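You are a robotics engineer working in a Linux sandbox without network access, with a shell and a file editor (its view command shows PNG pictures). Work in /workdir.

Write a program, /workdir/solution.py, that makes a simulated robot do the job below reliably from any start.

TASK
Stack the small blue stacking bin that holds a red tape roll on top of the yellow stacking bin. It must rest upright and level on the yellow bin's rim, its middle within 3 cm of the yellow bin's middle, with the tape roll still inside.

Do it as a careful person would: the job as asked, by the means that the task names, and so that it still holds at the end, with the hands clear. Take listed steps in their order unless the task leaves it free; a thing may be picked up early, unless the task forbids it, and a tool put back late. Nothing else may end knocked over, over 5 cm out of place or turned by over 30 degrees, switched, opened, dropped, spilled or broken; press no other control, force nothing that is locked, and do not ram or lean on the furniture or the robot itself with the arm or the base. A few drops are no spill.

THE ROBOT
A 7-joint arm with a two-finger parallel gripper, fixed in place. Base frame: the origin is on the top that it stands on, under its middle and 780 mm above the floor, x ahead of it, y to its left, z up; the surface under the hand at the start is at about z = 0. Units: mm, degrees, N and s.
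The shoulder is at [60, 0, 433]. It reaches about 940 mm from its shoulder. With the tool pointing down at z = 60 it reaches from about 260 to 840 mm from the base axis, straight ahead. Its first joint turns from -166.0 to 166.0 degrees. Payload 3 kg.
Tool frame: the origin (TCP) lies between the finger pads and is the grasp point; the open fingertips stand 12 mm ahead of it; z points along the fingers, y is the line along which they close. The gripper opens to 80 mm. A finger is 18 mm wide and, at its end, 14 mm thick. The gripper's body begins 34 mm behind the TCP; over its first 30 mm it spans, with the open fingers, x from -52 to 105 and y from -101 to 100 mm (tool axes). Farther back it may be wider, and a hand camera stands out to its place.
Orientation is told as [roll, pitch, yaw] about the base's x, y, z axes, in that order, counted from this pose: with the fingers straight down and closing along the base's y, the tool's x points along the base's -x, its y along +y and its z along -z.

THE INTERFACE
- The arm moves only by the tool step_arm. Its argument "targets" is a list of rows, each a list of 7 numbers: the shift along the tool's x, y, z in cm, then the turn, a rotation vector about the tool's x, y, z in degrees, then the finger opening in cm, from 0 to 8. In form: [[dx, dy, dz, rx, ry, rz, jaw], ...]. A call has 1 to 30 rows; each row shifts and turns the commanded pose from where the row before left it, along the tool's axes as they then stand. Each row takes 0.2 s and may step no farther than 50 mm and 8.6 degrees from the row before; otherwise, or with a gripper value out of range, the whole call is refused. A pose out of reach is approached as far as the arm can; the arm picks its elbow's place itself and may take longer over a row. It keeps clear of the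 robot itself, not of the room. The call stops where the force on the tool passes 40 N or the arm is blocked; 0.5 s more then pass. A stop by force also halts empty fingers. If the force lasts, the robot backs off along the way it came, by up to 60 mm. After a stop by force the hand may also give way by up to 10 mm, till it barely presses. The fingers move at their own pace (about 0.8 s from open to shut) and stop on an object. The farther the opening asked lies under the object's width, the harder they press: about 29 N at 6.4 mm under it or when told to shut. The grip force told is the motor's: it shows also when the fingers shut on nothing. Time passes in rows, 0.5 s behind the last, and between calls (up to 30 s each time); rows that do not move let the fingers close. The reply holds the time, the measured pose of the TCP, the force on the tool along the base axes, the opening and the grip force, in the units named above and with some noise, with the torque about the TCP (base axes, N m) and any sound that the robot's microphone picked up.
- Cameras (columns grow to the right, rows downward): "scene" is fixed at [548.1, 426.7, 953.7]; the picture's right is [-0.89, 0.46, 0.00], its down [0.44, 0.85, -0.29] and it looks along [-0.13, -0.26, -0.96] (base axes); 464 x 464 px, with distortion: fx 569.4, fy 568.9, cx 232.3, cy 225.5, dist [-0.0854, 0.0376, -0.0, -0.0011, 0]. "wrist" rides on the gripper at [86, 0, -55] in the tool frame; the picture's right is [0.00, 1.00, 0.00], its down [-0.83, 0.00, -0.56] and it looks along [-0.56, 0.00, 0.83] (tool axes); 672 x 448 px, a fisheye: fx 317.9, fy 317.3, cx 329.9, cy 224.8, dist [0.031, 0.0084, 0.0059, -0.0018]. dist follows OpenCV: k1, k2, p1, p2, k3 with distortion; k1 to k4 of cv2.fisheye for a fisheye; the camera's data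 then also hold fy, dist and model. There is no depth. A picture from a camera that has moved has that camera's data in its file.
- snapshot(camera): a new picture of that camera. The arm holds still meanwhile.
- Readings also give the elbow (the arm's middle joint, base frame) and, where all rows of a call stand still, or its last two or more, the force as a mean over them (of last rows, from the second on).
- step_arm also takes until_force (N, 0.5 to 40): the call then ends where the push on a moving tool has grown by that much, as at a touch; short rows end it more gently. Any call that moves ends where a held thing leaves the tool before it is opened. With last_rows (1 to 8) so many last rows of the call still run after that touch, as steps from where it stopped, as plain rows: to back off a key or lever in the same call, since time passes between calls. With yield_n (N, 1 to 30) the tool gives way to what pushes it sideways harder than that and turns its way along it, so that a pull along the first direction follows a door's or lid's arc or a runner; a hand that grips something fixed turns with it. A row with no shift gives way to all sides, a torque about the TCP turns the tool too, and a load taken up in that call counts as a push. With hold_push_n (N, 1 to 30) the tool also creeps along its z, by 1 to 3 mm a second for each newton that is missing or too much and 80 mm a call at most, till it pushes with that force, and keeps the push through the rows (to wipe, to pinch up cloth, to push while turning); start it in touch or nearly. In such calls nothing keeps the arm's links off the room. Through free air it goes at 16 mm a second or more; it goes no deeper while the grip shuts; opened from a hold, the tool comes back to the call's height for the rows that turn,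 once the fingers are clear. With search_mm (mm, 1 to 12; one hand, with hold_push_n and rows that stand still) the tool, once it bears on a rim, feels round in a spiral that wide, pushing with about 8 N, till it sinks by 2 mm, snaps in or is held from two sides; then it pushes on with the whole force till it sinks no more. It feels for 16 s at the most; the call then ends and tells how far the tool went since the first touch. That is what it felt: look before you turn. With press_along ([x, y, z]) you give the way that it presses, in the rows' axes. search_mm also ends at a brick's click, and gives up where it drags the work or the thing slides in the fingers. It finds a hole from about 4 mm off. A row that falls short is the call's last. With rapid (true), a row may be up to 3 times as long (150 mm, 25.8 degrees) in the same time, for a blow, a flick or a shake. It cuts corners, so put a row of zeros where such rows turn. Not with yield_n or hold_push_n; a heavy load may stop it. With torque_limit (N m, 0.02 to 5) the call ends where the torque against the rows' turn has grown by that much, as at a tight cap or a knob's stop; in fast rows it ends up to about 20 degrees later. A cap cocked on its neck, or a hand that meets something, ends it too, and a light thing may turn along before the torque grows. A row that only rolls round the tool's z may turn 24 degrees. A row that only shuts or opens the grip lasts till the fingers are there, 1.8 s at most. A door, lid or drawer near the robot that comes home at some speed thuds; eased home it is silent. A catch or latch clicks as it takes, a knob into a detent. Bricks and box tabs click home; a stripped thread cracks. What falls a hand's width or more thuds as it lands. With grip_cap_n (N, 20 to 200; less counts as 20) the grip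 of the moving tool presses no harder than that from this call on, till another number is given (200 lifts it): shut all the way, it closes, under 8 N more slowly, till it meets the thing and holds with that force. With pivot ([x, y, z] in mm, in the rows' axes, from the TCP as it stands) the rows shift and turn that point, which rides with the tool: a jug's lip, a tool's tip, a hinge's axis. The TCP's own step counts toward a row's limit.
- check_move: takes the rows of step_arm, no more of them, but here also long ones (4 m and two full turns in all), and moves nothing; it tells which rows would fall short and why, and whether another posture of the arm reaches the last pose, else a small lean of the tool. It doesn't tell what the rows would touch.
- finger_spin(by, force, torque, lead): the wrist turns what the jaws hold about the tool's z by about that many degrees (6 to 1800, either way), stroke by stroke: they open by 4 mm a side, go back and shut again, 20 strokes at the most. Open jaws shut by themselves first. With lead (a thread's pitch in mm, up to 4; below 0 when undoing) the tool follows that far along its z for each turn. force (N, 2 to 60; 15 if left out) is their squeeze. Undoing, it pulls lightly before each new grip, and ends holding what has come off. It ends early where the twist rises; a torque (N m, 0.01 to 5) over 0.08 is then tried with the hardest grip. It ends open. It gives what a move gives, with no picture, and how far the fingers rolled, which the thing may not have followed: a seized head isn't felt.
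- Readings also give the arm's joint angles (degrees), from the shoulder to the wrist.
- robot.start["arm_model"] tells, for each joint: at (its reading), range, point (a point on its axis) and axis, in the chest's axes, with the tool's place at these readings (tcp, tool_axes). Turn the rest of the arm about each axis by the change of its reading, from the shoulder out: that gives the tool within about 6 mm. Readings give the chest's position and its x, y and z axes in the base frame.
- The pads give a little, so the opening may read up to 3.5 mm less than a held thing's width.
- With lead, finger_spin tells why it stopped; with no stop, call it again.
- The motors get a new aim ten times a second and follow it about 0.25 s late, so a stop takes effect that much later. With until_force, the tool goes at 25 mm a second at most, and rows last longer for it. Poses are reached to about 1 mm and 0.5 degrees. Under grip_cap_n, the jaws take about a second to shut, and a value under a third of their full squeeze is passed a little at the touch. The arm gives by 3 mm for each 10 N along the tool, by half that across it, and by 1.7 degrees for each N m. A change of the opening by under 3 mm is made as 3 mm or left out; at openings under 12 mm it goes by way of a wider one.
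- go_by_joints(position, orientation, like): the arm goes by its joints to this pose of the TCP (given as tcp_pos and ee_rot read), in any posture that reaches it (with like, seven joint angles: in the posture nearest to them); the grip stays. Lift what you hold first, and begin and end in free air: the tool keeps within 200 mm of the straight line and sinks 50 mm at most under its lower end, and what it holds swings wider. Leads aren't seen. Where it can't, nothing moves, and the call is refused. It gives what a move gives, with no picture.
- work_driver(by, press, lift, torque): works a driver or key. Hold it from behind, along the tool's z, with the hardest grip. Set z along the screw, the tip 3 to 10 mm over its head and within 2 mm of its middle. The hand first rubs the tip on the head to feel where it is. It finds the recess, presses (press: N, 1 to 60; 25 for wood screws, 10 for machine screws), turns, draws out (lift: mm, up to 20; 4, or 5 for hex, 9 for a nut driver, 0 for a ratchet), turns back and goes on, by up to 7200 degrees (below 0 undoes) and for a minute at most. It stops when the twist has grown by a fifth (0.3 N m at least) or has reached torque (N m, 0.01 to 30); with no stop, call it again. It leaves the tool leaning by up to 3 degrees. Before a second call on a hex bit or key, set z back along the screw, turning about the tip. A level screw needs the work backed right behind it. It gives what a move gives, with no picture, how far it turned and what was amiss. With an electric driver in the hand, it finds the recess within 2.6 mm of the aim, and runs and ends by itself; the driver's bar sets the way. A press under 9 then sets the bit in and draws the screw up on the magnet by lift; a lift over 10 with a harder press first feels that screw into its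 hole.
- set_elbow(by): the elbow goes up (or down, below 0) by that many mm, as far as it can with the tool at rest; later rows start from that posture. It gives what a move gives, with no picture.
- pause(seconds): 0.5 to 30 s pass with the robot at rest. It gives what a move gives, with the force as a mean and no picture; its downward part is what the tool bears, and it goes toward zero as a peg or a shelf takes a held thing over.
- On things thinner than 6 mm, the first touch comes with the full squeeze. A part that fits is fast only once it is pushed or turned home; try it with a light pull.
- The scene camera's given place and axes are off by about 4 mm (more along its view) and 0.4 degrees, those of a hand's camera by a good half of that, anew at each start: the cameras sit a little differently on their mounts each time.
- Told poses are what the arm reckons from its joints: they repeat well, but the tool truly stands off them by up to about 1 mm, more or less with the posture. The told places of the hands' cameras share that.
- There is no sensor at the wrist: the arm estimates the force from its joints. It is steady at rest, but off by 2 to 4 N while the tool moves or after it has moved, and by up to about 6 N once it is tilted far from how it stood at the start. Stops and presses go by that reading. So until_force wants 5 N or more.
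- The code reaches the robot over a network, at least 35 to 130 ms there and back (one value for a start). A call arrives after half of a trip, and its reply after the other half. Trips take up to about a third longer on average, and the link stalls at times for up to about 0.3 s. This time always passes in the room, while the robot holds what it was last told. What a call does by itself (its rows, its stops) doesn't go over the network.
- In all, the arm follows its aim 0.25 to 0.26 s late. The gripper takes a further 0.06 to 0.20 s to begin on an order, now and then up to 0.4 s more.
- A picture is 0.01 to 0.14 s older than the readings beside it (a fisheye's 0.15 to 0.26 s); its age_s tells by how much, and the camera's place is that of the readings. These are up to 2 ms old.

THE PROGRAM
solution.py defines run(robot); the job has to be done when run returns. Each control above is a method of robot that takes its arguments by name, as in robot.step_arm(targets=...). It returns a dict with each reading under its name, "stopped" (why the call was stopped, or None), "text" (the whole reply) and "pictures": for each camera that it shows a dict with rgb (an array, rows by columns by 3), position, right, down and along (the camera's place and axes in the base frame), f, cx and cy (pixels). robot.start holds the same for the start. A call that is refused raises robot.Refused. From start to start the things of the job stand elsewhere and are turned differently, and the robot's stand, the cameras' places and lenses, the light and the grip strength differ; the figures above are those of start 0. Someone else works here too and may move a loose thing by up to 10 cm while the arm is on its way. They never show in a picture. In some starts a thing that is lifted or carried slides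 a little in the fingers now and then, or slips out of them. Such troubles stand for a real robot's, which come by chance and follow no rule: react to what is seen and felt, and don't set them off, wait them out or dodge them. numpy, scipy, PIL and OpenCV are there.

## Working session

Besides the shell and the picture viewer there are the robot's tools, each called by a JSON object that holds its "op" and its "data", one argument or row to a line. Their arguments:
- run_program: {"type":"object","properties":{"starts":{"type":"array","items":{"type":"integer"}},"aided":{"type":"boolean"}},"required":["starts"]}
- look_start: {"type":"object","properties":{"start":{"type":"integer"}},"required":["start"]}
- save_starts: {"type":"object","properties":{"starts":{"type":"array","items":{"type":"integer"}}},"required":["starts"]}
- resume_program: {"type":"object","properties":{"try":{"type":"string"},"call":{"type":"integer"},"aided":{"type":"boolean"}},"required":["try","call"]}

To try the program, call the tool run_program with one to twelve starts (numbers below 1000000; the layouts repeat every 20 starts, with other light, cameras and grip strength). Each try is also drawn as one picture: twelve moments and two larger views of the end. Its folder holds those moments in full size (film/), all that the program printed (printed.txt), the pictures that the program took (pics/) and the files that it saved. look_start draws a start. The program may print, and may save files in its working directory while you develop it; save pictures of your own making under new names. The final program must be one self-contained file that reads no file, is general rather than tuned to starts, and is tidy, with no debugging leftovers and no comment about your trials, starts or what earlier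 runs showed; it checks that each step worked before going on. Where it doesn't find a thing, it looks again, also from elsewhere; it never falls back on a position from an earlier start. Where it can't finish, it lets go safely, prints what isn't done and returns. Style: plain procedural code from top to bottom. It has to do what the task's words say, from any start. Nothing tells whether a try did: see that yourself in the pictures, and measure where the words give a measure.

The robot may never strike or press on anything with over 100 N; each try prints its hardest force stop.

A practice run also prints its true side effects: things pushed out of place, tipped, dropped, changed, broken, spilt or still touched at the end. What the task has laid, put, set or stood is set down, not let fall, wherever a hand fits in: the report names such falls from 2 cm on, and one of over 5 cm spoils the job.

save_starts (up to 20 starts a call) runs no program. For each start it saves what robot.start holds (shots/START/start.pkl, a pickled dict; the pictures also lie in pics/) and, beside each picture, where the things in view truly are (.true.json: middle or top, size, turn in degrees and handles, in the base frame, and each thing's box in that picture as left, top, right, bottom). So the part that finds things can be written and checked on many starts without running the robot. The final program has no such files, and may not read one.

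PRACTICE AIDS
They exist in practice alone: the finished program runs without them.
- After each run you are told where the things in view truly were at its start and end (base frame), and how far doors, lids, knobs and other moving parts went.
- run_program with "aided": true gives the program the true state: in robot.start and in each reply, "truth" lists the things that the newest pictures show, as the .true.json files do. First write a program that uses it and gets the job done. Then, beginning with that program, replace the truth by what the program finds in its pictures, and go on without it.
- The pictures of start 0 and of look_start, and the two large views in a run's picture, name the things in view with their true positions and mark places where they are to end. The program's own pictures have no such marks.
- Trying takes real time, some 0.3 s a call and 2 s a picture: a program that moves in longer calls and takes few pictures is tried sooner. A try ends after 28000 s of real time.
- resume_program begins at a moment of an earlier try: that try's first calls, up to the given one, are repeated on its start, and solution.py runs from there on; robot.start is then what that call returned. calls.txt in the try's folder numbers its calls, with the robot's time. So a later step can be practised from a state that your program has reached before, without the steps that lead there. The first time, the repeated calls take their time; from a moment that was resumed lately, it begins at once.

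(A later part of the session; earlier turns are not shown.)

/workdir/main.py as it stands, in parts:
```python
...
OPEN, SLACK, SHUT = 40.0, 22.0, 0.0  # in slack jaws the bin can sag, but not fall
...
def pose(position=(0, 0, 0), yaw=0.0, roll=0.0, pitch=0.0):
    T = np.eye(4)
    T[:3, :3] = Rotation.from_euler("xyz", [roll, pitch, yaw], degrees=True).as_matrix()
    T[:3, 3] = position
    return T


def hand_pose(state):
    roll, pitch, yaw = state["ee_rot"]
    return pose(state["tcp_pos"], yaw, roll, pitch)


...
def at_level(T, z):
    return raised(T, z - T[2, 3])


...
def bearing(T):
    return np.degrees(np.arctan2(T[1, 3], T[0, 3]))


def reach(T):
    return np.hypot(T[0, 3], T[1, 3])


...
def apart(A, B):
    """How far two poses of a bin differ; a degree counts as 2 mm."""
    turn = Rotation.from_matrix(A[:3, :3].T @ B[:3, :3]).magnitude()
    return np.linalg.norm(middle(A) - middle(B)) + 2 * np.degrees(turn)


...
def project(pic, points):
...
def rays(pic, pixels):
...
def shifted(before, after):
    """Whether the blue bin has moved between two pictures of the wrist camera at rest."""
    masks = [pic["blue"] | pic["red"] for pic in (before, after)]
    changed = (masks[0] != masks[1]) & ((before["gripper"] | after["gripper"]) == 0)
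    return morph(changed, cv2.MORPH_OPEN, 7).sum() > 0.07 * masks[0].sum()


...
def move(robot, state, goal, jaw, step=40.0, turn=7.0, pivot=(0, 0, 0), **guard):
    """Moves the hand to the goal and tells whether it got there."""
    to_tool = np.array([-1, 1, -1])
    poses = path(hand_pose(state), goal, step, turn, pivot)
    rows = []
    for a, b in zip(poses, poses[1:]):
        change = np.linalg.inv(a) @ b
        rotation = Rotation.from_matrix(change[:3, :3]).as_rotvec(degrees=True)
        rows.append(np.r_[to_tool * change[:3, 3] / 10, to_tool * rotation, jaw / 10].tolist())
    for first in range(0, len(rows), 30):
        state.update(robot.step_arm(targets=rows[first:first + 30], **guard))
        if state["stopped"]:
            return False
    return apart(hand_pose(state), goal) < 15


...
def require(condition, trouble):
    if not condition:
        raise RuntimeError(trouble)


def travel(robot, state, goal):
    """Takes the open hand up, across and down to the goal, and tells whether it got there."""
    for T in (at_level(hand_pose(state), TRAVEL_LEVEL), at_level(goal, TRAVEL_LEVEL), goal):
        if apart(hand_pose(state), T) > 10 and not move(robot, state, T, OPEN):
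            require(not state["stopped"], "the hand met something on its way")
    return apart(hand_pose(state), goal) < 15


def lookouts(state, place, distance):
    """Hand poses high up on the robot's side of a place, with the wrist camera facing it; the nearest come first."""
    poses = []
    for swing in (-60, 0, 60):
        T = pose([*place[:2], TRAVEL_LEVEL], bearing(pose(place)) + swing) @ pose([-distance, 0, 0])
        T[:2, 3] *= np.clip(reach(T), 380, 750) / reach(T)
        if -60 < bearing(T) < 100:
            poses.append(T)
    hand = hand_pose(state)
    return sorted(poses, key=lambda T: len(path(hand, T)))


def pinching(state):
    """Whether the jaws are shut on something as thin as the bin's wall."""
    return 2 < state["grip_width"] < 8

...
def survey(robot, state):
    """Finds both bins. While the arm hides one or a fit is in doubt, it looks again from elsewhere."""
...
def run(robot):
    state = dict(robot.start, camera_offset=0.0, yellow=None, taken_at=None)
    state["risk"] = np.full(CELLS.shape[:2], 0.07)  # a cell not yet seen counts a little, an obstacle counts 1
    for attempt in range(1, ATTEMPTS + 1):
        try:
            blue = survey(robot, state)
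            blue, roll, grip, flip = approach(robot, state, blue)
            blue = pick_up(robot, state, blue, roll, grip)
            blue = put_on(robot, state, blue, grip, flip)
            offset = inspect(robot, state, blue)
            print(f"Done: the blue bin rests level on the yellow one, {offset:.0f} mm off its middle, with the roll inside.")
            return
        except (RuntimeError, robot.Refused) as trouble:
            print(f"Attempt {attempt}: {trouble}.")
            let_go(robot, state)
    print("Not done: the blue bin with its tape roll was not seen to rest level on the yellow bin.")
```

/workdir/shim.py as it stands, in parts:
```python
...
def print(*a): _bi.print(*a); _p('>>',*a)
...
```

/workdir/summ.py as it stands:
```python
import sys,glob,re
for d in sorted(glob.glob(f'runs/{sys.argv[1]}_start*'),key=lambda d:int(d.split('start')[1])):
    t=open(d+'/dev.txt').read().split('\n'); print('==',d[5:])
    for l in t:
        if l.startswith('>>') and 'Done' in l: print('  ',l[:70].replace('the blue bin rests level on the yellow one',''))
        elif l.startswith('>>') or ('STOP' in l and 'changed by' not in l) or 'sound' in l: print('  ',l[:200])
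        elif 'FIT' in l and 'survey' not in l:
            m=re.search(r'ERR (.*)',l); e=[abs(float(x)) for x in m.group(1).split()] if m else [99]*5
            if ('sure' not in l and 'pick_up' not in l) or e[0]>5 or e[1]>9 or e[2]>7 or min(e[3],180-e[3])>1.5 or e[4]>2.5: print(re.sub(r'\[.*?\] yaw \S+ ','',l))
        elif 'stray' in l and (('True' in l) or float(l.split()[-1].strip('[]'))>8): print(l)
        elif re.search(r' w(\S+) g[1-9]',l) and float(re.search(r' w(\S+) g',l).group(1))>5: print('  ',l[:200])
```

View /workdir/runs/021_start318/film.png

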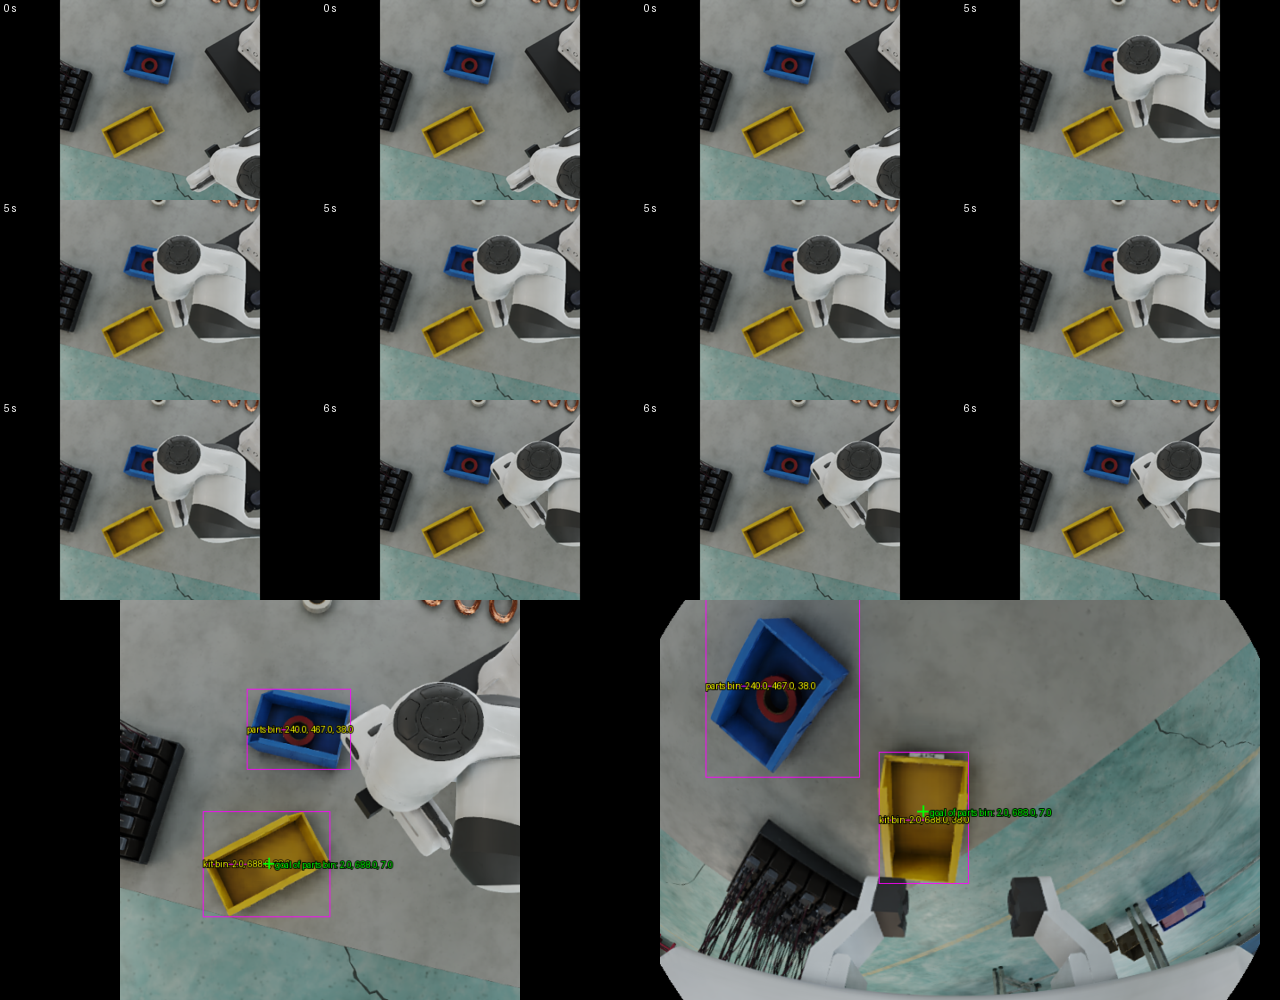

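```bash
cd /workdir && python - <<'E'
import pickle,numpy as np,cv2,main as M
ims=[]
for s in (73,318,218,253,313,133):
    st=pickle.load(open(f'shots/{s}/start.pkl','rb')); p=st['pictures']['scene']; im=np.ascontiguousarray(cv2.resize(p['rgb'],None,fx=1,fy=1))
    for a,b in (((-200,140,0),(-200,140,700)),((60,0,0),(60,0,433))):
        px=M.project(p,np.linspace(a,b,8)).astype(int)
        for q in px: cv2.circle(im,tuple(int(v) for v in q),2,(255,0,0),-1)
    cv2.putText(im,str(s),(5,20),0,.7,(255,255,0),2); ims.append(im); print(s,np.round(p['position']))
cv2.imwrite('pics/e3.png',np.vstack([np.hstack(ims[:3]),np.hstack(ims[3:])])[...,::-1])
E
```

```text
73 [ 312.  538. 1092.]
318 [-109.  615.  964.]
218 [156. 367. 968.]
253 [ 460.  653. 1024.]
313 [ 422.  750. 1028.]
133 [  81.  568. 1062.]
```

View /workdir/pics/e3.png

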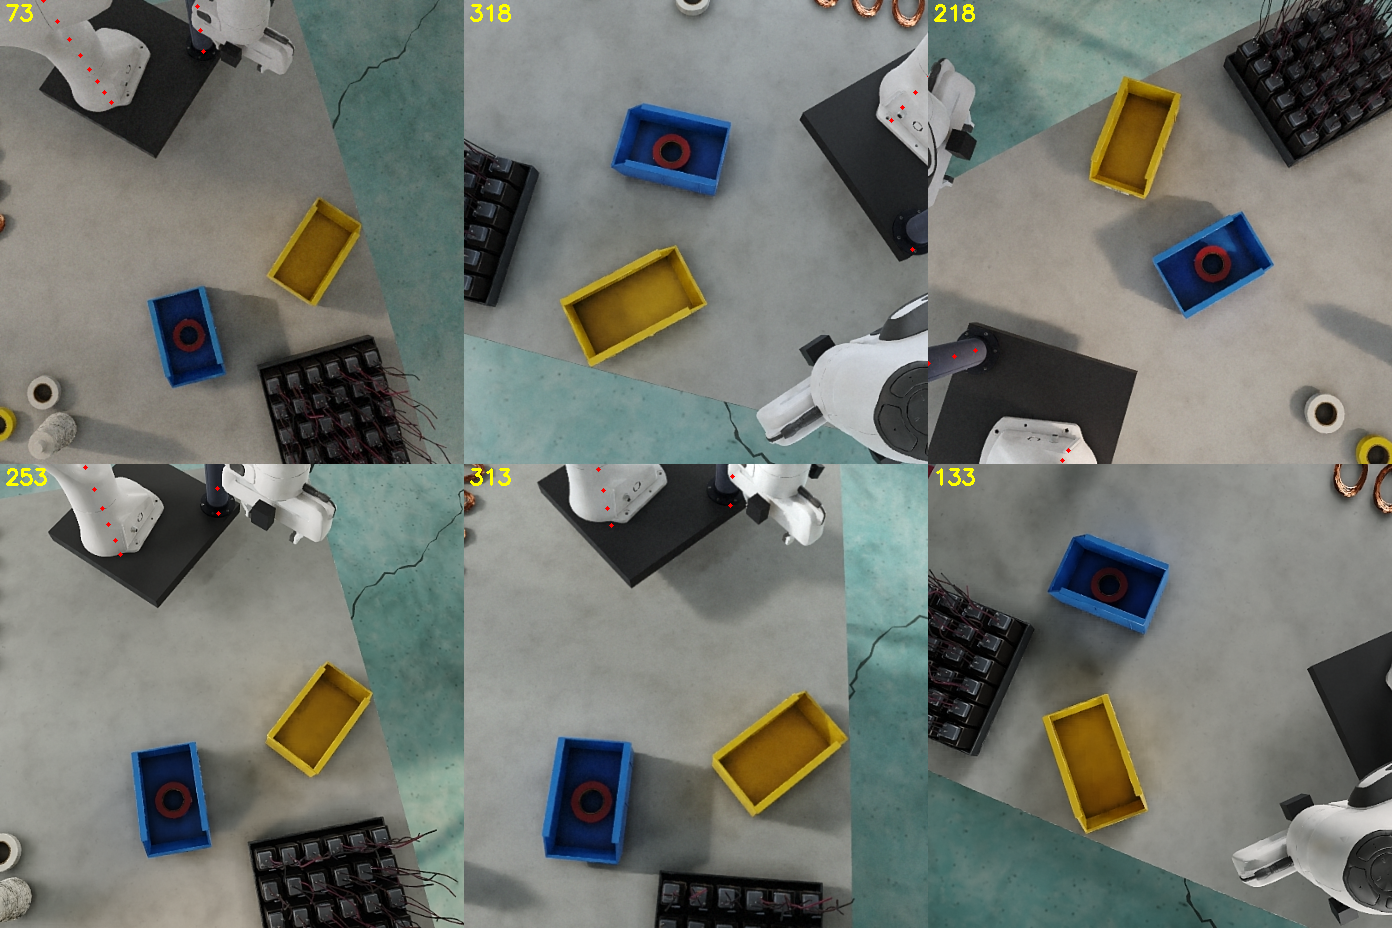

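```bash
cd /workdir && cat main.py > solution.py; cat >> solution.py <<'E'

def run(robot):
    state = dict(robot.start)
    def show(tag): print(tag, *[np.round(state[k]).astype(int).tolist() for k in ('tcp_pos','joint angles','elbow')], [l[-60:] for l in state['text'].split('\n') if ': [' not in l and not l.startswith(('time','grip','grasp'))])
    if state['joint angles'][2]<50:
        travel(robot,state,pose([250,450,450],0)); move(robot,state,pose([250,450,450],-140),OPEN); move(robot,state,pose([250,450,450],-140,pitch=-40),OPEN); show('view')
        robot.snapshot(camera='wrist'); return
    move(robot,state,at_level(hand_pose(state),370)@pose(yaw=40),OPEN); show('up')
    for r in (560,640,720,790):
        T=hand_pose(state); T[:2,3]*=r/reach(T)
        move(robot,state,T,OPEN); show('out')
        state.update(robot.set_elbow(by=100)); show('e')
E
```

```text
(no output)
```

{"op": "run_program", "data": {
  "starts": [73,318,53],
  "aided": true
}}

```text
start 73: the program ran to its end; ended at 10 s after 9 calls; force stops 0; side effects: none; picture: runs/023_start73/film.png
truly, at the start (base frame, mm): parts bin middle [482.0, 511.0, 38.0], turned 135.0 degrees; kit bin middle [141.0, 675.0, 38.0], turned -93.0 degrees
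truly, at the end (base frame, mm): parts bin middle [482.0, 511.0, 38.0], turned 135.0 degrees; kit bin middle [141.0, 675.0, 38.0], turned -93.0 degrees
up [-86, 324, 370] [53, -56, 59, 154, 48, 72, 36] [-141, -146, 645] []
out [-142, 542, 368] [2, -67, 84, 111, 66, 87, 30] [-230, 72, 565] []
e [-142, 542, 369] [2, -64, 86, 112, 64, 84, 31] [-225, 70, 577] ['out of reach, approached as far as the arm can: row 1']
out [-150, 571, 370] [-4, -78, 80, 104, 76, 96, 30] [-239, 105, 514] ["uld meet the robot's body; short by 10.0 mm and 0.0 degrees)"]
e [-150, 570, 370] [-4, -78, 80, 104, 76, 96, 30] [-239, 105, 514] ['out of reach, approached as far as the arm can: row 1']
out [-150, 570, 370] [-4, -78, 80, 104, 76, 96, 30] [-239, 105, 514] ["uld meet the robot's body; short by 32.0 mm and 0.0 degrees)"]
e [-150, 570, 370] [-4, -78, 80, 104, 76, 96, 30] [-239, 105, 514] ['out of reach, approached as far as the arm can: row 1']
out [-150, 570, 370] [-4, -78, 80, 104, 76, 96, 30] [-239, 105, 514] ["uld meet the robot's body; short by 33.0 mm and 0.0 degrees)"]
e [-150, 570, 370] [-4, -78, 80, 104, 76, 96, 30] [-239, 105, 514] ['out of reach, approached as far as the arm can: row 1']

start 318: the program ran to its end; ended at 9 s after 9 calls; force stops 0; side effects: none; picture: runs/023_start318/film.png
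truly, at the start (base frame, mm): parts bin middle [240.0, 467.0, 38.0], turned 135.0 degrees; kit bin middle [2.0, 688.0, 38.0], turned -3.0 degrees
truly, at the end (base frame, mm): parts bin middle [240.0, 467.0, 38.0], turned 135.0 degrees; kit bin middle [2.0, 688.0, 38.0], turned -3.0 degrees
up [-240, 506, 370] [11, -51, 93, 111, 54, 75, 46] [-200, 31, 628] []
out [-240, 506, 369] [11, -51, 93, 111, 54, 75, 46] [-200, 31, 628] []
e [-240, 506, 369] [11, -51, 93, 111, 54, 75, 46] [-200, 31, 628] ['out of reach, approached as far as the arm can: row 1']
out [-274, 577, 369] [-4, -78, 83, 90, 78, 97, 44] [-239, 105, 512] []
e [-274, 577, 369] [-4, -77, 83, 90, 78, 97, 44] [-239, 104, 512] ['out of reach, approached as far as the arm can: row 1']
out [-274, 579, 369] [-4, -77, 83, 90, 78, 97, 44] [-239, 106, 512] ["uld meet the robot's body; short by 26.0 mm and 0.0 degrees)"]
e [-274, 579, 369] [-4, -77, 83, 90, 78, 97, 44] [-239, 106, 512] ['out of reach, approached as far as the arm can: row 1']
out [-274, 579, 369] [-4, -77, 83, 90, 78, 97, 44] [-239, 106, 512] ["uld meet the robot's body; short by 37.0 mm and 0.0 degrees)"]
e [-274, 579, 369] [-4, -77, 83, 90, 78, 97, 44] [-239, 106, 512] ['out of reach, approached as far as the arm can: row 1']

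start 53: the program ran to its end; ended at 13 s after 7 calls; force stops 0; side effects: none; picture: runs/023_start53/film.png
truly, at the start (base frame, mm): parts bin middle [482.0, 511.0, 38.0], turned 135.0 degrees; kit bin middle [141.0, 675.0, 38.0], turned -93.0 degrees; tape roll middle [482.0, 511.0, 14.0], turned 135.0 degrees; field coil middle [466.0, 742.0, 172.0], turned 134.0 degrees; field coil middle [434.0, 776.0, 172.0], turned 134.0 degrees; field coil middle [400.0, 808.0, 171.0], turned 135.0 degrees
truly, at the end (base frame, mm): parts bin middle [482.0, 511.0, 38.0], turned 135.0 degrees; kit bin middle [141.0, 675.0, 38.0], turned -93.0 degrees
view [250, 451, 450] [80, 14, -22, 98, 17, 108, -163] [115, 144, 721] []
```

```bash
cd /workdir && ls runs/023_start53/pics runs/023_start73/film
```

```text
runs/023_start53/pics:
000_scene.json
000_scene.png
000_wrist.json
000_wrist.png
008_wrist.json
008_wrist.png

runs/023_start73/film:
00_0s.png
01_0s.png
02_5s.png
03_5s.png
04_5s.png
05_5s.png
06_10s.png
07_10s.png
08_10s.png
09_10s.png
10_10s.png
11_10s.png
```

View /workdir/runs/023_start53/film.png

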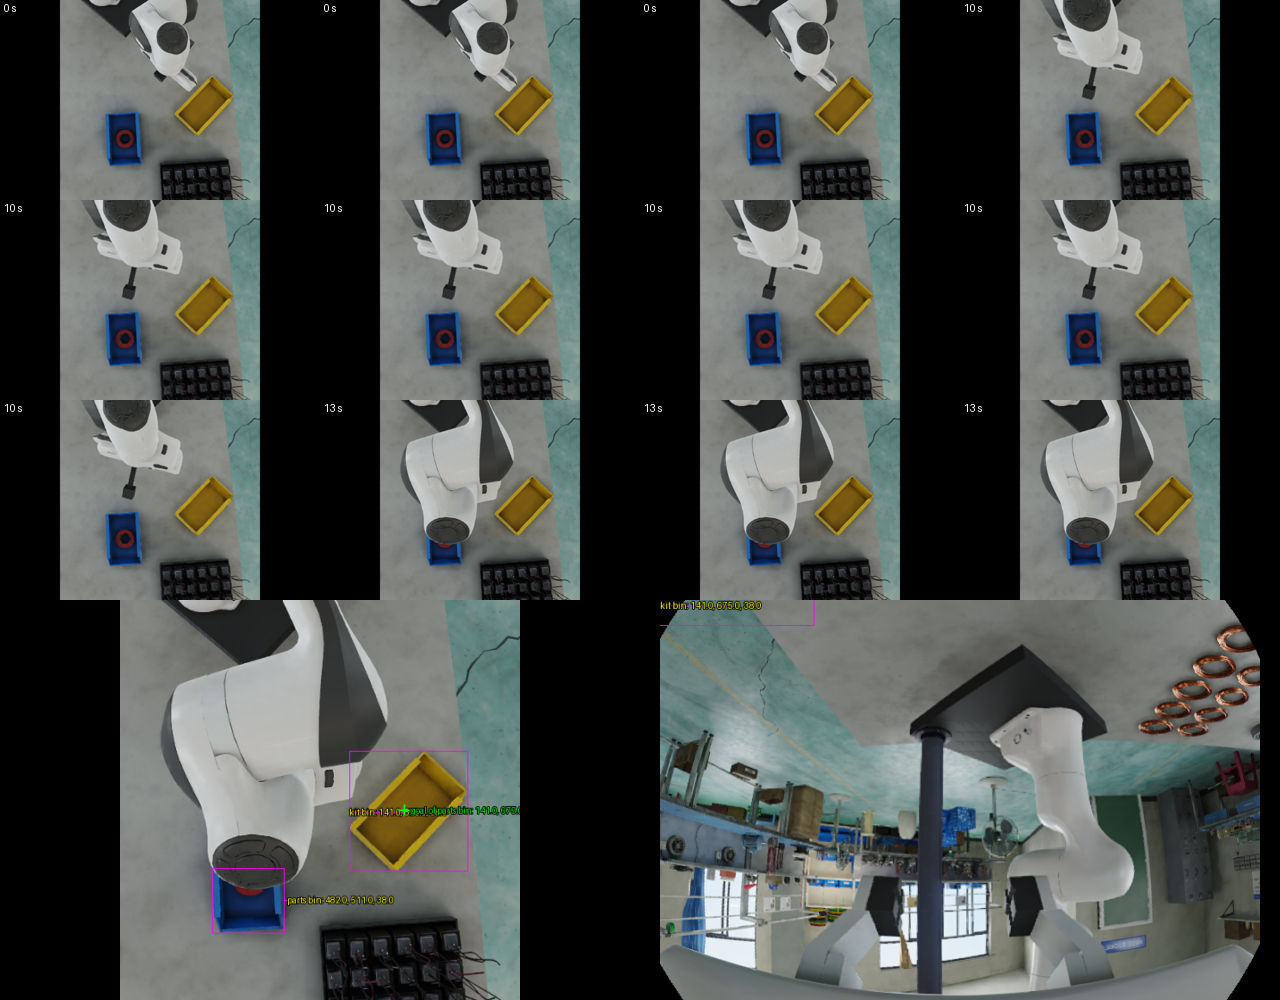

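```bash
cd /workdir && cat > fk.py <<'E'
import pickle,numpy as np
from scipy.spatial.transform import Rotation as Ro
m=pickle.load(open('shots/73/start.pkl','rb'))['arm_model']
def fk(q):
    P=np.array(m['point'],float); A=np.array(m['axis'],float); t=np.array(m['tcp'],float); X=np.array(m['tool_axes'],float)
    for i in range(7):
        R=Ro.from_rotvec(np.radians(q[i]-m['at'][i])*A[i]/np.linalg.norm(A[i])).as_matrix(); p=P[i].copy()
        P[i+1:]=(P[i+1:]-p)@R.T+p; A[i+1:]=A[i+1:]@R.T; t=R@(t-p)+p; X=X@R.T
    return P+[0,0,433],A,t+[0,0,433],X
E
python - <<'E'
import json,pickle,numpy as np,cv2,main as M
from fk import fk
w=json.load(open('runs/023_start53/pics/008_wrist.json')); w={k:(np.array(v) if isinstance(v,list) else v) for k,v in w.items()}; print(list(w))
im=cv2.imread('runs/023_start53/pics/008_wrist.png')
s=600/672
for px in ((930,735),(930,800),(930,900),(930,990)):
    p=np.array([(px[0]-660)/s,(px[1]-600)/s]); d=M.rays(w,p)[0]; print('wrist',np.round(w['position']),np.round(d,3),'bearing %.1f'%np.degrees(np.arctan2(d[1],d[0])))
O=[];D=[]
O.append(w['position']);D.append(M.rays(w,np.array([(930-660)/s,(733-600)/s]))[0])
for st,px in ((73,(203,48)),(218,(979-928,347)),(253,(218,505-464)),(313,(724-464,492-464)),(318,(912-464,234))):
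    p=pickle.load(open(f'shots/{st}/start.pkl','rb'))['pictures']['scene']; O.append(p['position']); D.append(M.rays(p,np.array(px,float))[0])
H=sum(np.eye(3)-np.outer(d,d) for d in D); x=np.linalg.solve(H,sum((np.eye(3)-np.outer(d,d))@o for o,d in zip(O,D))); print('foot',x,[round(np.linalg.norm(np.cross(x-o,d))) for o,d in zip(O,D)])
for q in ([50,-50,69,158,55,61,74],[10,-51,97,113,55,70,86],[29,-80,65,151,63,93,34],[5,-86,72,130,75,102,-39],[-4,-78,80,104,76,96,30],[52,-24,49,148,23,51,83],[131,8,-11,118,2,54,118],[74,-9,38,156,10,31,103]):
    P,A,t,X=fk(q); a=P[4]-384*A[4]; b=P[4]; L=np.linspace(a,b,200); k=np.argmin(np.linalg.norm(L[:,:2]-x[:2],axis=1))
    u=(b-a)[:2]; v=(x-a)[:2]
    print(q,np.round(t),'fore',np.round(a),np.round(b),'closest',np.round(L[k]),'side %.0f'%((u[0]*v[1]-u[1]*v[0])/np.linalg.norm(u)))
E
```

```text
['position', 'right', 'down', 'along', 'f', 'cx', 'cy', 'fy', 'dist', 'model', 'age_s']
wrist [327. 515. 437.] [-0.72  -0.495 -0.486] bearing -145.5
wrist [327. 515. 437.] [-0.788 -0.551 -0.275] bearing -145.0
wrist [327. 515. 437.] [-0.814 -0.576  0.072] bearing -144.7
wrist [327. 515. 437.] [-0.758 -0.537  0.371] bearing -144.7
foot [-161.40766663  169.74032262   97.65311964] [8, 0, 2, 2, 12, 5]
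[50, -50, 69, 158, 55, 61, 74] [-82. 323. 303.] fore [-201.  -80.  700.] [-107.  241.  510.] closest [-131.  160.  558.] side 32
[10, -51, 97, 113, 55, 70, 86] [-235.  508.  335.] fore [-268.   58.  669.] [-241.  419.  541.] closest [-259.  177.  626.] side -98
[29, -80, 65, 151, 63, 93, 34] [-34. 344. 371.] fore [-305.  -42.  559.] [-85. 273. 578.] closest [-158.  168.  572.] side 4
[5, -86, 72, 130, 75, 102, -39] [-47. 464. 366.] fore [-325.   96.  501.] [-98. 396. 575.] closest [-230.  221.  532.] side -86
[-4, -78, 80, 104, 76, 96, 30] [-156.  571.  371.] fore [-316.  127.  533.] [-186.  486.  577.] closest [-284.  214.  543.] side -131
[52, -24, 49, 148, 23, 51, 83] [-18. 409. 352.] fore [-65.  28. 802.] [-29. 323. 559.] closest [-49. 157. 696.] side 113
[131, 8, -11, 118, 2, 54, 118] [-230.  494.  370.] fore [-35. 145. 802.] [-186.  417.  577.] closest [-76. 218. 742.] side 98
[74, -9, 38, 156, 10, 31, 103] [-78. 376. 264.] fore [-15.  92. 798.] [-58. 289. 471.] closest [-38. 197. 623.] side 126
```

```bash
cd /workdir && cat main.py > solution.py; cat >> solution.py <<'E'

def run(robot):
    state = dict(robot.start)
    def show(tag): print(tag, *[np.round(state[k]).astype(int).tolist() for k in ('tcp_pos','joint angles','elbow')], [l[-60:] for l in state['text'].split('\n') if ': [' not in l and not l.startswith(('time','grip','grasp'))])
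    travel(robot,state,pose([450,350,370],0)); move(robot,state,pose([450,350,450],165),OPEN); 
    move(robot,state,pose([400,350,520],165,pitch=-75),OPEN); show('view')
    robot.snapshot(camera='wrist')
E
```

```text
(no output)
```

{"op": "run_program", "data": {
  "starts": [53],
  "aided": true
}}

```text
start 53: the program ran to its end; ended at 13 s after 5 calls; force stops 0; side effects: none; picture: runs/024_start53/film.png
truly, at the start (base frame, mm): parts bin middle [482.0, 511.0, 38.0], turned 135.0 degrees; kit bin middle [141.0, 675.0, 38.0], turned -93.0 degrees; tape roll middle [482.0, 511.0, 14.0], turned 135.0 degrees; field coil middle [466.0, 742.0, 172.0], turned 134.0 degrees; field coil middle [434.0, 776.0, 172.0], turned 134.0 degrees; field coil middle [400.0, 808.0, 171.0], turned 135.0 degrees
truly, at the end (base frame, mm): parts bin middle [482.0, 511.0, 38.0], turned 135.0 degrees; kit bin middle [141.0, 675.0, 38.0], turned -93.0 degrees
view [400, 349, 520] [39, 17, -15, 96, 52, 127, -136] [206, 90, 711] []
```

```bash
cd /workdir && d=$(ls -d runs/*_start53 | tail -1); f=$(ls $d/pics/*wrist.png | tail -1); python -c "
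import cv2; cv2.imwrite('pics/e4.png',cv2.imread('$f')[::-1,::-1])"; echo $f
```

```text
runs/024_start53/pics/006_wrist.png
```

View /workdir/pics/e4.png

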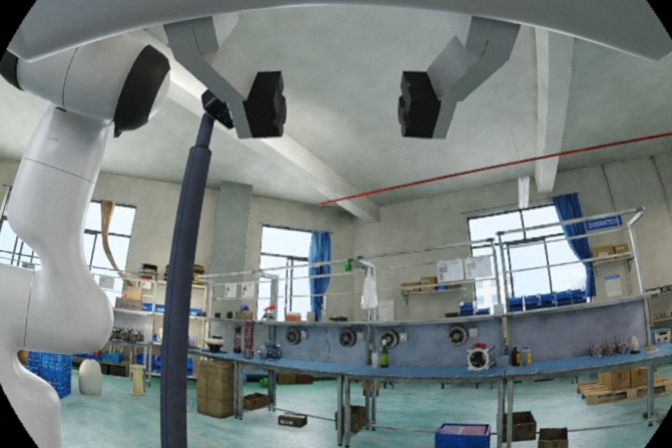

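```bash
cd /workdir && python - <<'E'
import json,numpy as np,main as M
from fk import fk
w=json.load(open('runs/024_start53/pics/006_wrist.json')); w={k:(np.array(v) if isinstance(v,list) else v) for k,v in w.items()}
for px in ((175,440),(200,150),(207,120),(212,92),(232,120)):
    d=M.rays(w,np.array([671-px[0],447-px[1]],float))[0]; o=w['position']; t=((np.array([-161,170])-o[:2])@d[:2])/(d[:2]@d[:2]); print(px,np.round(o+t*d))
for q in ([164,-60,16,120,0,120,0],[150,-60,0,130,0,110,0],[150,-70,0,135,0,115,0],[150,-50,0,130,0,100,0],[150,-70,0,140,0,110,0],[150,-80,0,140,0,120,0],[150,-60,0,140,0,100,0]):
    P,A,t,X=fk(q); print(q,'elbow',np.round(P[3]),'wrist',np.round(P[4]),'tcp',np.round(t),'r %.0f'%np.hypot(t[0]-60,t[1]),np.round(X[2],2))
E
```

```text
(175, 440) [-162.  176.  211.]
(200, 150) [-161.  171.  818.]
(207, 120) [-161.  171.  902.]
(212, 92) [-160.  165.  988.]
(232, 120) [-170.  229.  915.]
[164, -60, 16, 120, 0, 120, 0] elbow [279. -86. 660.] wrist [ -23. -107.  911.] tcp [-100.  -46.  708.] r 166 [ 0.05  0.23 -0.97]
[150, -60, 0, 130, 0, 110, 0] elbow [ 261. -116.  662.] wrist [-27.  50. 871.] tcp [-103.   94.  664.] r 188 [ 0. -0. -1.]
[150, -70, 0, 135, 0, 115, 0] elbow [ 293. -134.  619.] wrist [ 21.  22. 856.] tcp [-55.  66. 649.] r 132 [ 0. -0. -1.]
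[150, -50, 0, 130, 0, 100, 0] elbow [224. -94. 699.] wrist [-91.  87. 847.] tcp [-168.  131.  640.] r 263 [ 0. -0. -1.]
[150, -70, 0, 140, 0, 110, 0] elbow [ 293. -134.  619.] wrist [  5.  32. 828.] tcp [-72.  76. 621.] r 152 [ 0. -0. -1.]
[150, -80, 0, 140, 0, 120, 0] elbow [ 317. -148.  569.] wrist [ 65.  -3. 833.] tcp [-11.  41. 626.] r 82 [ 0. -0. -1.]
[150, -60, 0, 140, 0, 100, 0] elbow [ 261. -116.  662.] wrist [-54.  66. 810.] tcp [-130.  110.  603.] r 219 [ 0. -0. -1.]
```

```bash
cd /workdir && cat main.py > solution.py; cat >> solution.py <<'E'

def run(robot):
    state = dict(robot.start)
    def show(tag): print(tag, *[np.round(state[k]).astype(int).tolist() for k in ('tcp_pos','joint angles','elbow')], [l[-60:] for l in state['text'].split('\n') if ': [' not in l and not l.startswith(('time','grip','grasp'))])
    move(robot,state,at_level(hand_pose(state),400),OPEN); show('up')
    for p in ((-300,450,420),(-470,200,450),(-400,-120,500)):
        move(robot,state,pose(p,110),OPEN); show('arc')
    for p,q in (((-17,28,626),[160,-80,0,140,0,120,50]),((118,58,626),[45,-80,0,140,0,120,-65]),((400,300,420),[40,-10,0,130,0,50,-70])):
        try:
            state.update(robot.go_by_joints(position=list(p),orientation=[0,0,110],like=q)); show('joints')
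        except robot.Refused as e: print('refused',e)
E
```

```text
(no output)
```

{"op": "run_program", "data": {
  "starts": [73,318],
  "aided": true
}}

```text
start 73: the program ran to its end; ended at 20 s after 7 calls; force stops 0; side effects: none; picture: runs/025_start73/film.png
truly, at the start (base frame, mm): parts bin middle [482.0, 511.0, 38.0], turned 135.0 degrees; kit bin middle [141.0, 675.0, 38.0], turned -93.0 degrees
truly, at the end (base frame, mm): parts bin middle [482.0, 511.0, 38.0], turned 135.0 degrees; kit bin middle [141.0, 675.0, 38.0], turned -93.0 degrees
up [-85, 324, 400] [52, -58, 55, 151, 46, 77, 76] [-143, -151, 639] []
arc [-301, 451, 420] [23, -42, 90, 110, 44, 75, -11] [-165, -7, 669] []
arc [-469, 201, 450] [56, -48, 82, 109, 48, 83, 17] [-136, -144, 652] []
arc [-401, -121, 500] [101, -64, 63, 120, 53, 98, 43] [39, -276, 607] []
joints [-17, 28, 626] [154, -80, 1, 140, 1, 120, 45] [326, -134, 568] []
joints [118, 58, 626] [45, -80, 0, 140, 0, 120, -65] [-150, -210, 569] []
joints [400, 300, 420] [43, -15, -2, 137, -1, 58, -68] [59, -5, 760] []

start 318: the program ran to its end; ended at 18 s after 7 calls; force stops 0; side effects: none; picture: runs/025_start318/film.png
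truly, at the start (base frame, mm): parts bin middle [240.0, 467.0, 38.0], turned 135.0 degrees; kit bin middle [2.0, 688.0, 38.0], turned -3.0 degrees
truly, at the end (base frame, mm): parts bin middle [240.0, 467.0, 38.0], turned 135.0 degrees; kit bin middle [2.0, 688.0, 38.0], turned -3.0 degrees; tape roll middle [551.0, 227.0, 10.0], turned 135.0 degrees
up [-240, 506, 400] [12, -51, 89, 109, 53, 79, 87] [-197, 29, 632] []
arc [-300, 450, 420] [24, -41, 90, 110, 42, 74, -10] [-162, -7, 672] []
arc [-470, 200, 450] [56, -47, 83, 109, 47, 82, 18] [-134, -141, 654] []
arc [-399, -120, 499] [102, -63, 63, 120, 53, 97, 43] [45, -274, 609] []
joints [-17, 28, 626] [154, -80, 1, 140, 1, 120, 44] [326, -133, 568] []
joints [118, 58, 626] [45, -80, 0, 140, 0, 120, -65] [-150, -210, 569] []
joints [400, 300, 420] [43, -15, -2, 137, 0, 58, -68] [58, -5, 760] []
```

```bash
cd /workdir && python - <<'E'
s=open('main.py').read()
def rep(a,b):
    global s
    assert s.count(a)==1,(s.count(a),a)
    s=s.replace(a,b)
rep('''        if state["stopped"]:
            return False
    return apart(hand_pose(state), goal) < 15
''','''        if state["stopped"] or apart(hand_pose(state), poses[min(first + 30, len(rows))]) > 15:
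            return False
    return True
''')
rep('''            require(not state["stopped"], "the hand met something on its way")
    return apart(hand_pose(state), goal) < 15
''','''            require(not state["stopped"], "the hand met something on its way")
            return False
    return True


def unhook(robot, state):
    """Frees an arm that lies behind the mast on its stand: it draws back, folds over the shoulder and comes forward."""
    if state["elbow"][0] > -100 or bearing(hand_pose(state)) < 75:
        return
    yaw = 110
    back = [pose(position, yaw) for position in ([-300, 450, 420], [-470, 200, 450], [-400, -120, 500])]
    for T in [at_level(hand_pose(state), 400)] + back:
        require(move(robot, state, T, OPEN), "the arm could not be drawn back from the mast")
    for position, posture in (([-17, 28, 626], [160, -80, 0, 140, 0, 120, 160 - yaw]),
                              ([118, 58, 626], [45, -80, 0, 140, 0, 120, 45 - yaw]),
                              ([450, 0, 420], [0, -20, 0, 140, 0, 60, -yaw])):
        state.update(robot.go_by_joints(position=position, orientation=[0, 0, yaw], like=posture))
        require(apart(hand_pose(state), pose(position, yaw)) < 15, "the arm could not be folded past the mast")
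''')
rep('''            blue = survey(robot, state)
''','''            unhook(robot, state)
            blue = survey(robot, state)
''')
rep('> 0.07 * masks[0].sum()','> 0.06 * masks[0].sum()')
open('main.py','w').write(s)
E
cat main.py shim.py > solution.py; python -c "import ast;ast.parse(open('solution.py').read())"; cat t5.py
```

```text
exec(open('main.py').read())
import pickle,os,json,sys,time
ids=sorted(int(d) for d in os.listdir('shots'))
ims={}; lines={}
for i in sorted(ids,key=lambda i:(i%20,i)):
    s=pickle.load(open(f'shots/{i}/start.pkl','rb')); st=dict(s,camera_offset=0.,risk=np.full(CELLS.shape[:2],0.07))
    tr={}
    for c in('scene','wrist'):
        for t in json.load(open(f'shots/{i}/pics/000_{c}.true.json'))['things']: tr.setdefault(t['name'],t)
    t0=time.time()
    sc=prepare(s['pictures']['scene'],st,'scene'); wr=prepare(s['pictures']['wrist'],st,'wrist'); map_table(sc,st)
    line=f"{i}:"
    T={}
    for c,n in(('blue','parts bin'),('yellow','kit bin')):
        t=tr[n]; T[c]=pose([*t['centre'][:2],0],t['yaw'])
        for p in(sc,wr):
            f=locate(p,c)
            if f is None:
                if p is sc: line+=f" {c[0]}-scene none"
                continue
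            e=np.linalg.norm(middle(f['pose'])-t['centre']); a=wrap(yaw_of(f['pose'])-t['yaw'])
            if ((e>20 or abs(a)>3) and f['fair']) or (p is sc and not f['sure']): line+=f" [{c[0]} {p['model'][:4]} {e:.0f} {a:.0f} c{f['cost']:.2f} {int(f['fair'])}{int(f['sure'])}]"
    t1=time.time(); g,f=plan(st,T['blue'],T['yellow'],side_grips())
    lines.setdefault(i%20,[]).append(f"{line} {g[0,3]:.0f},{yaw_of(g):.0f},{f}")
    im=sc['rgb'][...,::-1].copy()
    for p in project(sc,CELLS[st['risk']==1]): cv2.circle(im,tuple(int(v) for v in p),2,(0,0,255),-1)
    for p in project(sc,CELLS[st['risk']==0.07]): cv2.circle(im,tuple(int(v) for v in p),0,(255,0,0),-1)
    pl=resting_pose(T['yellow'],f,g)
    for X,c in((T['blue']@g,(0,255,0)),(pl,(255,0,255))):
        q=apply(X,[(-105,-101,0),(-105,101,0),(52,101,0),(52,-101,0)]); q[:,2]=20
        cv2.polylines(im,[project(sc,q).astype(np.int32)],True,c,2)
    cv2.putText(im,str(i),(5,30),0,1,(0,255,0),2)
    ims[i]=cv2.resize(im,(170,170),interpolation=cv2.INTER_AREA)
for l in lines: print(l,' | '.join(lines[l]))
print(t1-t0,time.time()-t1)
L=list(ims.values()); L+=[L[0]*0]*(-len(L)%10)
cv2.imwrite('pics/e1.png',np.vstack([np.hstack(L[r:r+10]) for r in range(0,len(L),10)]))
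```

{"op": "run_program", "data": {
  "starts": [73,318,218,253,277,313,337,297,257,317],
  "aided": true
}}

```text
start 73: the program ran to its end; ended at 58 s after 35 calls; force stops 0; side effects: none; picture: runs/026_start73/film.png
truly, at the start (base frame, mm): parts bin middle [482.0, 511.0, 38.0], turned 135.0 degrees; kit bin middle [141.0, 675.0, 38.0], turned -93.0 degrees
truly, at the end (base frame, mm): parts bin middle [143.0, 675.0, 113.0], turned -93.0 degrees; kit bin middle [141.0, 675.0, 38.0], turned -93.0 degrees; tape roll middle [149.0, 685.0, 89.0], turned -89.0 degrees
Done: the blue bin rests level on the yellow one, 2 mm off its middle, with the roll inside.

start 318: the program ran to its end; ended at 53 s after 34 calls; force stops 0; side effects: none; picture: runs/026_start318/film.png
truly, at the start (base frame, mm): parts bin middle [240.0, 467.0, 38.0], turned 135.0 degrees; kit bin middle [2.0, 688.0, 38.0], turned -3.0 degrees
truly, at the end (base frame, mm): parts bin middle [0.0, 689.0, 113.0], turned -3.0 degrees; kit bin middle [2.0, 688.0, 38.0], turned -3.0 degrees; tape roll middle [4.0, 688.0, 89.0], turned -3.0 degrees
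Done: the blue bin rests level on the yellow one, 2 mm off its middle, with the roll inside.

start 218: the program ran to its end; ended at 42 s after 28 calls; force stops 0; side effects: none; picture: runs/026_start218/film.png
truly, at the start (base frame, mm): parts bin middle [240.0, 467.0, 38.0], turned 135.0 degrees; kit bin middle [2.0, 688.0, 38.0], turned -3.0 degrees
truly, at the end (base frame, mm): parts bin middle [3.0, 689.0, 113.0], turned -3.0 degrees; kit bin middle [2.0, 688.0, 38.0], turned -3.0 degrees; tape roll middle [9.0, 687.0, 89.0], turned -2.0 degrees
Done: the blue bin rests level on the yellow one, 1 mm off its middle, with the roll inside.

start 253: the program ran to its end; ended at 43 s after 29 calls; force stops 0; side effects: none; picture: runs/026_start253/film.png
truly, at the start (base frame, mm): parts bin middle [482.0, 511.0, 38.0], turned 135.0 degrees; kit bin middle [141.0, 675.0, 38.0], turned -93.0 degrees
truly, at the end (base frame, mm): parts bin middle [140.0, 671.0, 113.0], turned -93.0 degrees; kit bin middle [141.0, 675.0, 38.0], turned -93.0 degrees; tape roll middle [146.0, 684.0, 89.0], turned -89.0 degrees
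Done: the blue bin rests level on the yellow one, 4 mm off its middle, with the roll inside.

start 277: the program ran to its end; ended at 36 s after 27 calls; force stops 0; side effects: none; picture: runs/026_start277/film.png
truly, at the start (base frame, mm): parts bin middle [315.0, 414.0, 38.0], turned 135.0 degrees; kit bin middle [84.0, 750.0, 38.0], turned -119.0 degrees; tape roll middle [315.0, 414.0, 14.0], turned 135.0 degrees
truly, at the end (base frame, mm): parts bin middle [86.0, 751.0, 113.0], turned -119.0 degrees; kit bin middle [84.0, 750.0, 38.0], turned -119.0 degrees; tape roll middle [86.0, 750.0, 89.0], turned -119.0 degrees; field coil middle [365.0, 844.0, 171.0], turned 135.0 degrees; field coil middle [332.0, 878.0, 172.0], turned 136.0 degrees; field coil middle [399.0, 811.0, 172.0], turned 134.0 degrees; field coil middle [299.0, 910.0, 172.0], turned 135.0 degrees; field coil middle [431.0, 777.0, 172.0], turned 134.0 degrees; field coil middle [265.0, 943.0, 171.0], turned 137.0 degrees; field coil middle [406.0, 884.0, 172.0], turned 136.0 degrees; field coil middle [372.0, 918.0, 172.0], turned 136.0 degrees; field coil middle [439.0, 850.0, 172.0], turned 133.0 degrees; field coil middle [339.0, 950.0, 172.0], turned 134.0 degrees; field coil middle [472.0, 818.0, 172.0], turned 136.0 degrees; field coil middle [305.0, 984.0, 172.0], turned 136.0 degrees
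Done: the blue bin rests level on the yellow one, 2 mm off its middle, with the roll inside.

start 313: the program ran to its end; ended at 47 s after 29 calls; force stops 0; side effects: none; picture: runs/026_start313/film.png
truly, at the start (base frame, mm): parts bin middle [482.0, 511.0, 38.0], turned 135.0 degrees; kit bin middle [141.0, 675.0, 38.0], turned -93.0 degrees
truly, at the end (base frame, mm): parts bin middle [143.0, 673.0, 113.0], turned -93.0 degrees; kit bin middle [141.0, 675.0, 38.0], turned -93.0 degrees; tape roll middle [148.0, 683.0, 89.0], turned -90.0 degrees
Done: the blue bin rests level on the yellow one, 1 mm off its middle, with the roll inside.

start 337: the program ran to its end; ended at 34 s after 27 calls; force stops 0; side effects: none; picture: runs/026_start337/film.png
truly, at the start (base frame, mm): parts bin middle [315.0, 414.0, 38.0], turned 135.0 degrees; kit bin middle [84.0, 750.0, 38.0], turned -119.0 degrees; tape roll middle [315.0, 414.0, 14.0], turned 135.0 degrees
truly, at the end (base frame, mm): parts bin middle [86.0, 756.0, 113.0], turned -118.0 degrees; kit bin middle [84.0, 750.0, 38.0], turned -119.0 degrees; tape roll middle [85.0, 755.0, 89.0], turned -119.0 degrees; field coil middle [365.0, 844.0, 171.0], turned 135.0 degrees; field coil middle [332.0, 878.0, 172.0], turned 136.0 degrees; field coil middle [399.0, 811.0, 172.0], turned 134.0 degrees; field coil middle [299.0, 910.0, 172.0], turned 135.0 degrees; field coil middle [431.0, 777.0, 172.0], turned 134.0 degrees; field coil middle [265.0, 943.0, 171.0], turned 137.0 degrees; field coil middle [406.0, 884.0, 172.0], turned 136.0 degrees; field coil middle [372.0, 918.0, 172.0], turned 136.0 degrees; field coil middle [439.0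, 850.0, 172.0], turned 133.0 degrees; field coil middle [339.0, 950.0, 172.0], turned 134.0 degrees; field coil middle [472.0, 818.0, 172.0], turned 136.0 degrees; field coil middle [305.0, 984.0, 172.0], turned 136.0 degrees
Done: the blue bin rests level on the yellow one, 6 mm off its middle, with the roll inside.

start 297: the program ran to its end; ended at 33 s after 27 calls; force stops 0; side effects: none; picture: runs/026_start297/film.png
truly, at the start (base frame, mm): parts bin middle [315.0, 414.0, 38.0], turned 135.0 degrees; kit bin middle [84.0, 750.0, 38.0], turned -119.0 degrees
truly, at the end (base frame, mm): parts bin middle [86.0, 750.0, 113.0], turned -119.0 degrees; kit bin middle [84.0, 750.0, 38.0], turned -119.0 degrees; tape roll middle [84.0, 748.0, 89.0], turned -119.0 degrees; field coil middle [365.0, 844.0, 171.0], turned 135.0 degrees; field coil middle [399.0, 811.0, 172.0], turned 134.0 degrees; field coil middle [332.0, 878.0, 172.0], turned 136.0 degrees; field coil middle [431.0, 777.0, 172.0], turned 134.0 degrees; field coil middle [299.0, 910.0, 172.0], turned 135.0 degrees; field coil middle [265.0, 943.0, 171.0], turned 137.0 degrees; field coil middle [406.0, 884.0, 172.0], turned 136.0 degrees; field coil middle [439.0, 850.0, 172.0], turned 133.0 degrees; field coil middle [372.0, 918.0, 172.0], turned 136.0 degrees; field coil middle [339.0, 950.0, 172.0], turned 134.0 degrees; field coil middle [472.0, 818.0, 172.0], turned 136.0 degrees; field coil middle [305.0, 984.0, 172.0], turned 136.0 degrees
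Done: the blue bin rests level on the yellow one, 3 mm off its middle, with the roll inside.

start 257: the program ran to its end; ended at 32 s after 27 calls; force stops 0; side effects: none; picture: runs/026_start257/film.png
truly, at the start (base frame, mm): parts bin middle [315.0, 414.0, 38.0], turned 135.0 degrees; kit bin middle [84.0, 750.0, 38.0], turned -119.0 degrees; tape roll middle [315.0, 414.0, 14.0], turned 135.0 degrees
truly, at the end (base frame, mm): parts bin middle [85.0, 751.0, 113.0], turned -119.0 degrees; kit bin middle [84.0, 750.0, 38.0], turned -119.0 degrees; tape roll middle [84.0, 749.0, 89.0], turned -119.0 degrees; field coil middle [365.0, 844.0, 171.0], turned 135.0 degrees; field coil middle [332.0, 878.0, 172.0], turned 136.0 degrees; field coil middle [399.0, 811.0, 172.0], turned 134.0 degrees; field coil middle [299.0, 910.0, 172.0], turned 135.0 degrees; field coil middle [431.0, 777.0, 172.0], turned 134.0 degrees; field coil middle [265.0, 943.0, 171.0], turned 137.0 degrees; field coil middle [406.0, 884.0, 172.0], turned 136.0 degrees; field coil middle [372.0, 918.0, 172.0], turned 136.0 degrees; field coil middle [439.0, 850.0, 172.0], turned 133.0 degrees; field coil middle [339.0, 950.0, 172.0], turned 134.0 degrees; field coil middle [472.0, 818.0, 172.0], turned 136.0 degrees; field coil middle [305.0, 984.0, 172.0], turned 136.0 degrees
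Done: the blue bin rests level on the yellow one, 2 mm off its middle, with the roll inside.

start 317: the program ran to its end; ended at 33 s after 27 calls; force stops 0; side effects: none; picture: runs/026_start317/film.png
truly, at the start (base frame, mm): parts bin middle [315.0, 414.0, 38.0], turned 135.0 degrees; kit bin middle [84.0, 750.0, 38.0], turned -119.0 degrees
truly, at the end (base frame, mm): parts bin middle [86.0, 751.0, 113.0], turned -119.0 degrees; kit bin middle [84.0, 750.0, 38.0], turned -119.0 degrees; tape roll middle [85.0, 749.0, 89.0], turned -119.0 degrees; field coil middle [365.0, 844.0, 171.0], turned 135.0 degrees; field coil middle [399.0, 811.0, 172.0], turned 134.0 degrees; field coil middle [332.0, 878.0, 172.0], turned 136.0 degrees; field coil middle [431.0, 777.0, 172.0], turned 134.0 degrees; field coil middle [299.0, 910.0, 172.0], turned 135.0 degrees; field coil middle [265.0, 943.0, 171.0], turned 137.0 degrees; field coil middle [406.0, 884.0, 172.0], turned 136.0 degrees; field coil middle [439.0, 850.0, 172.0], turned 133.0 degrees; field coil middle [372.0, 918.0, 172.0], turned 136.0 degrees; field coil middle [339.0, 950.0, 172.0], turned 134.0 degrees; field coil middle [472.0, 818.0, 172.0], turned 136.0 degrees; field coil middle [305.0, 984.0, 172.0], turned 136.0 degrees
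Done: the blue bin rests level on the yellow one, 2 mm off its middle, with the roll inside.
```

```bash
cd /workdir && python summ.py 026 | cut -c1-150 | grep -v Done | tr '\n' ' ' | sed 's/==/\n/g; s/>> //g; s/  */ /g'
```

```text
 026_start73 shifted False 142193 0.014 0.0 
 026_start218 shifted False 150471 0.007 0.0 
 026_start253 shifted False 134813 0.007 0.0 
 026_start257 shifted False 142825 0.021 0.0 
 026_start277 shifted False 137234 0.008 0.0 
 026_start297 shifted False 149152 0.011 0.0 
 026_start313 shifted False 135029 0.008 0.0 
 026_start317 shifted False 141332 0.025 0.008 
 026_start318 shifted False 136240 0.018 0.0 
 026_start337 shifted False 127066 0.011 0.0 FIT inspect fish 4 blue tilt 0.0 c0.06 sure ERR -6.1 -2.3 -0.2 -0.6 0.0 FIT inspect fish 6 blue tilt 1.2 c0.04 sure ERR -6.4 -2.6 -0.4 -0.7 1.2 FIT inspect fish 3 yellow tilt 0.0 c0.05 sure ERR -6.0 -2.5 -0.5 0.6 0.0 
```

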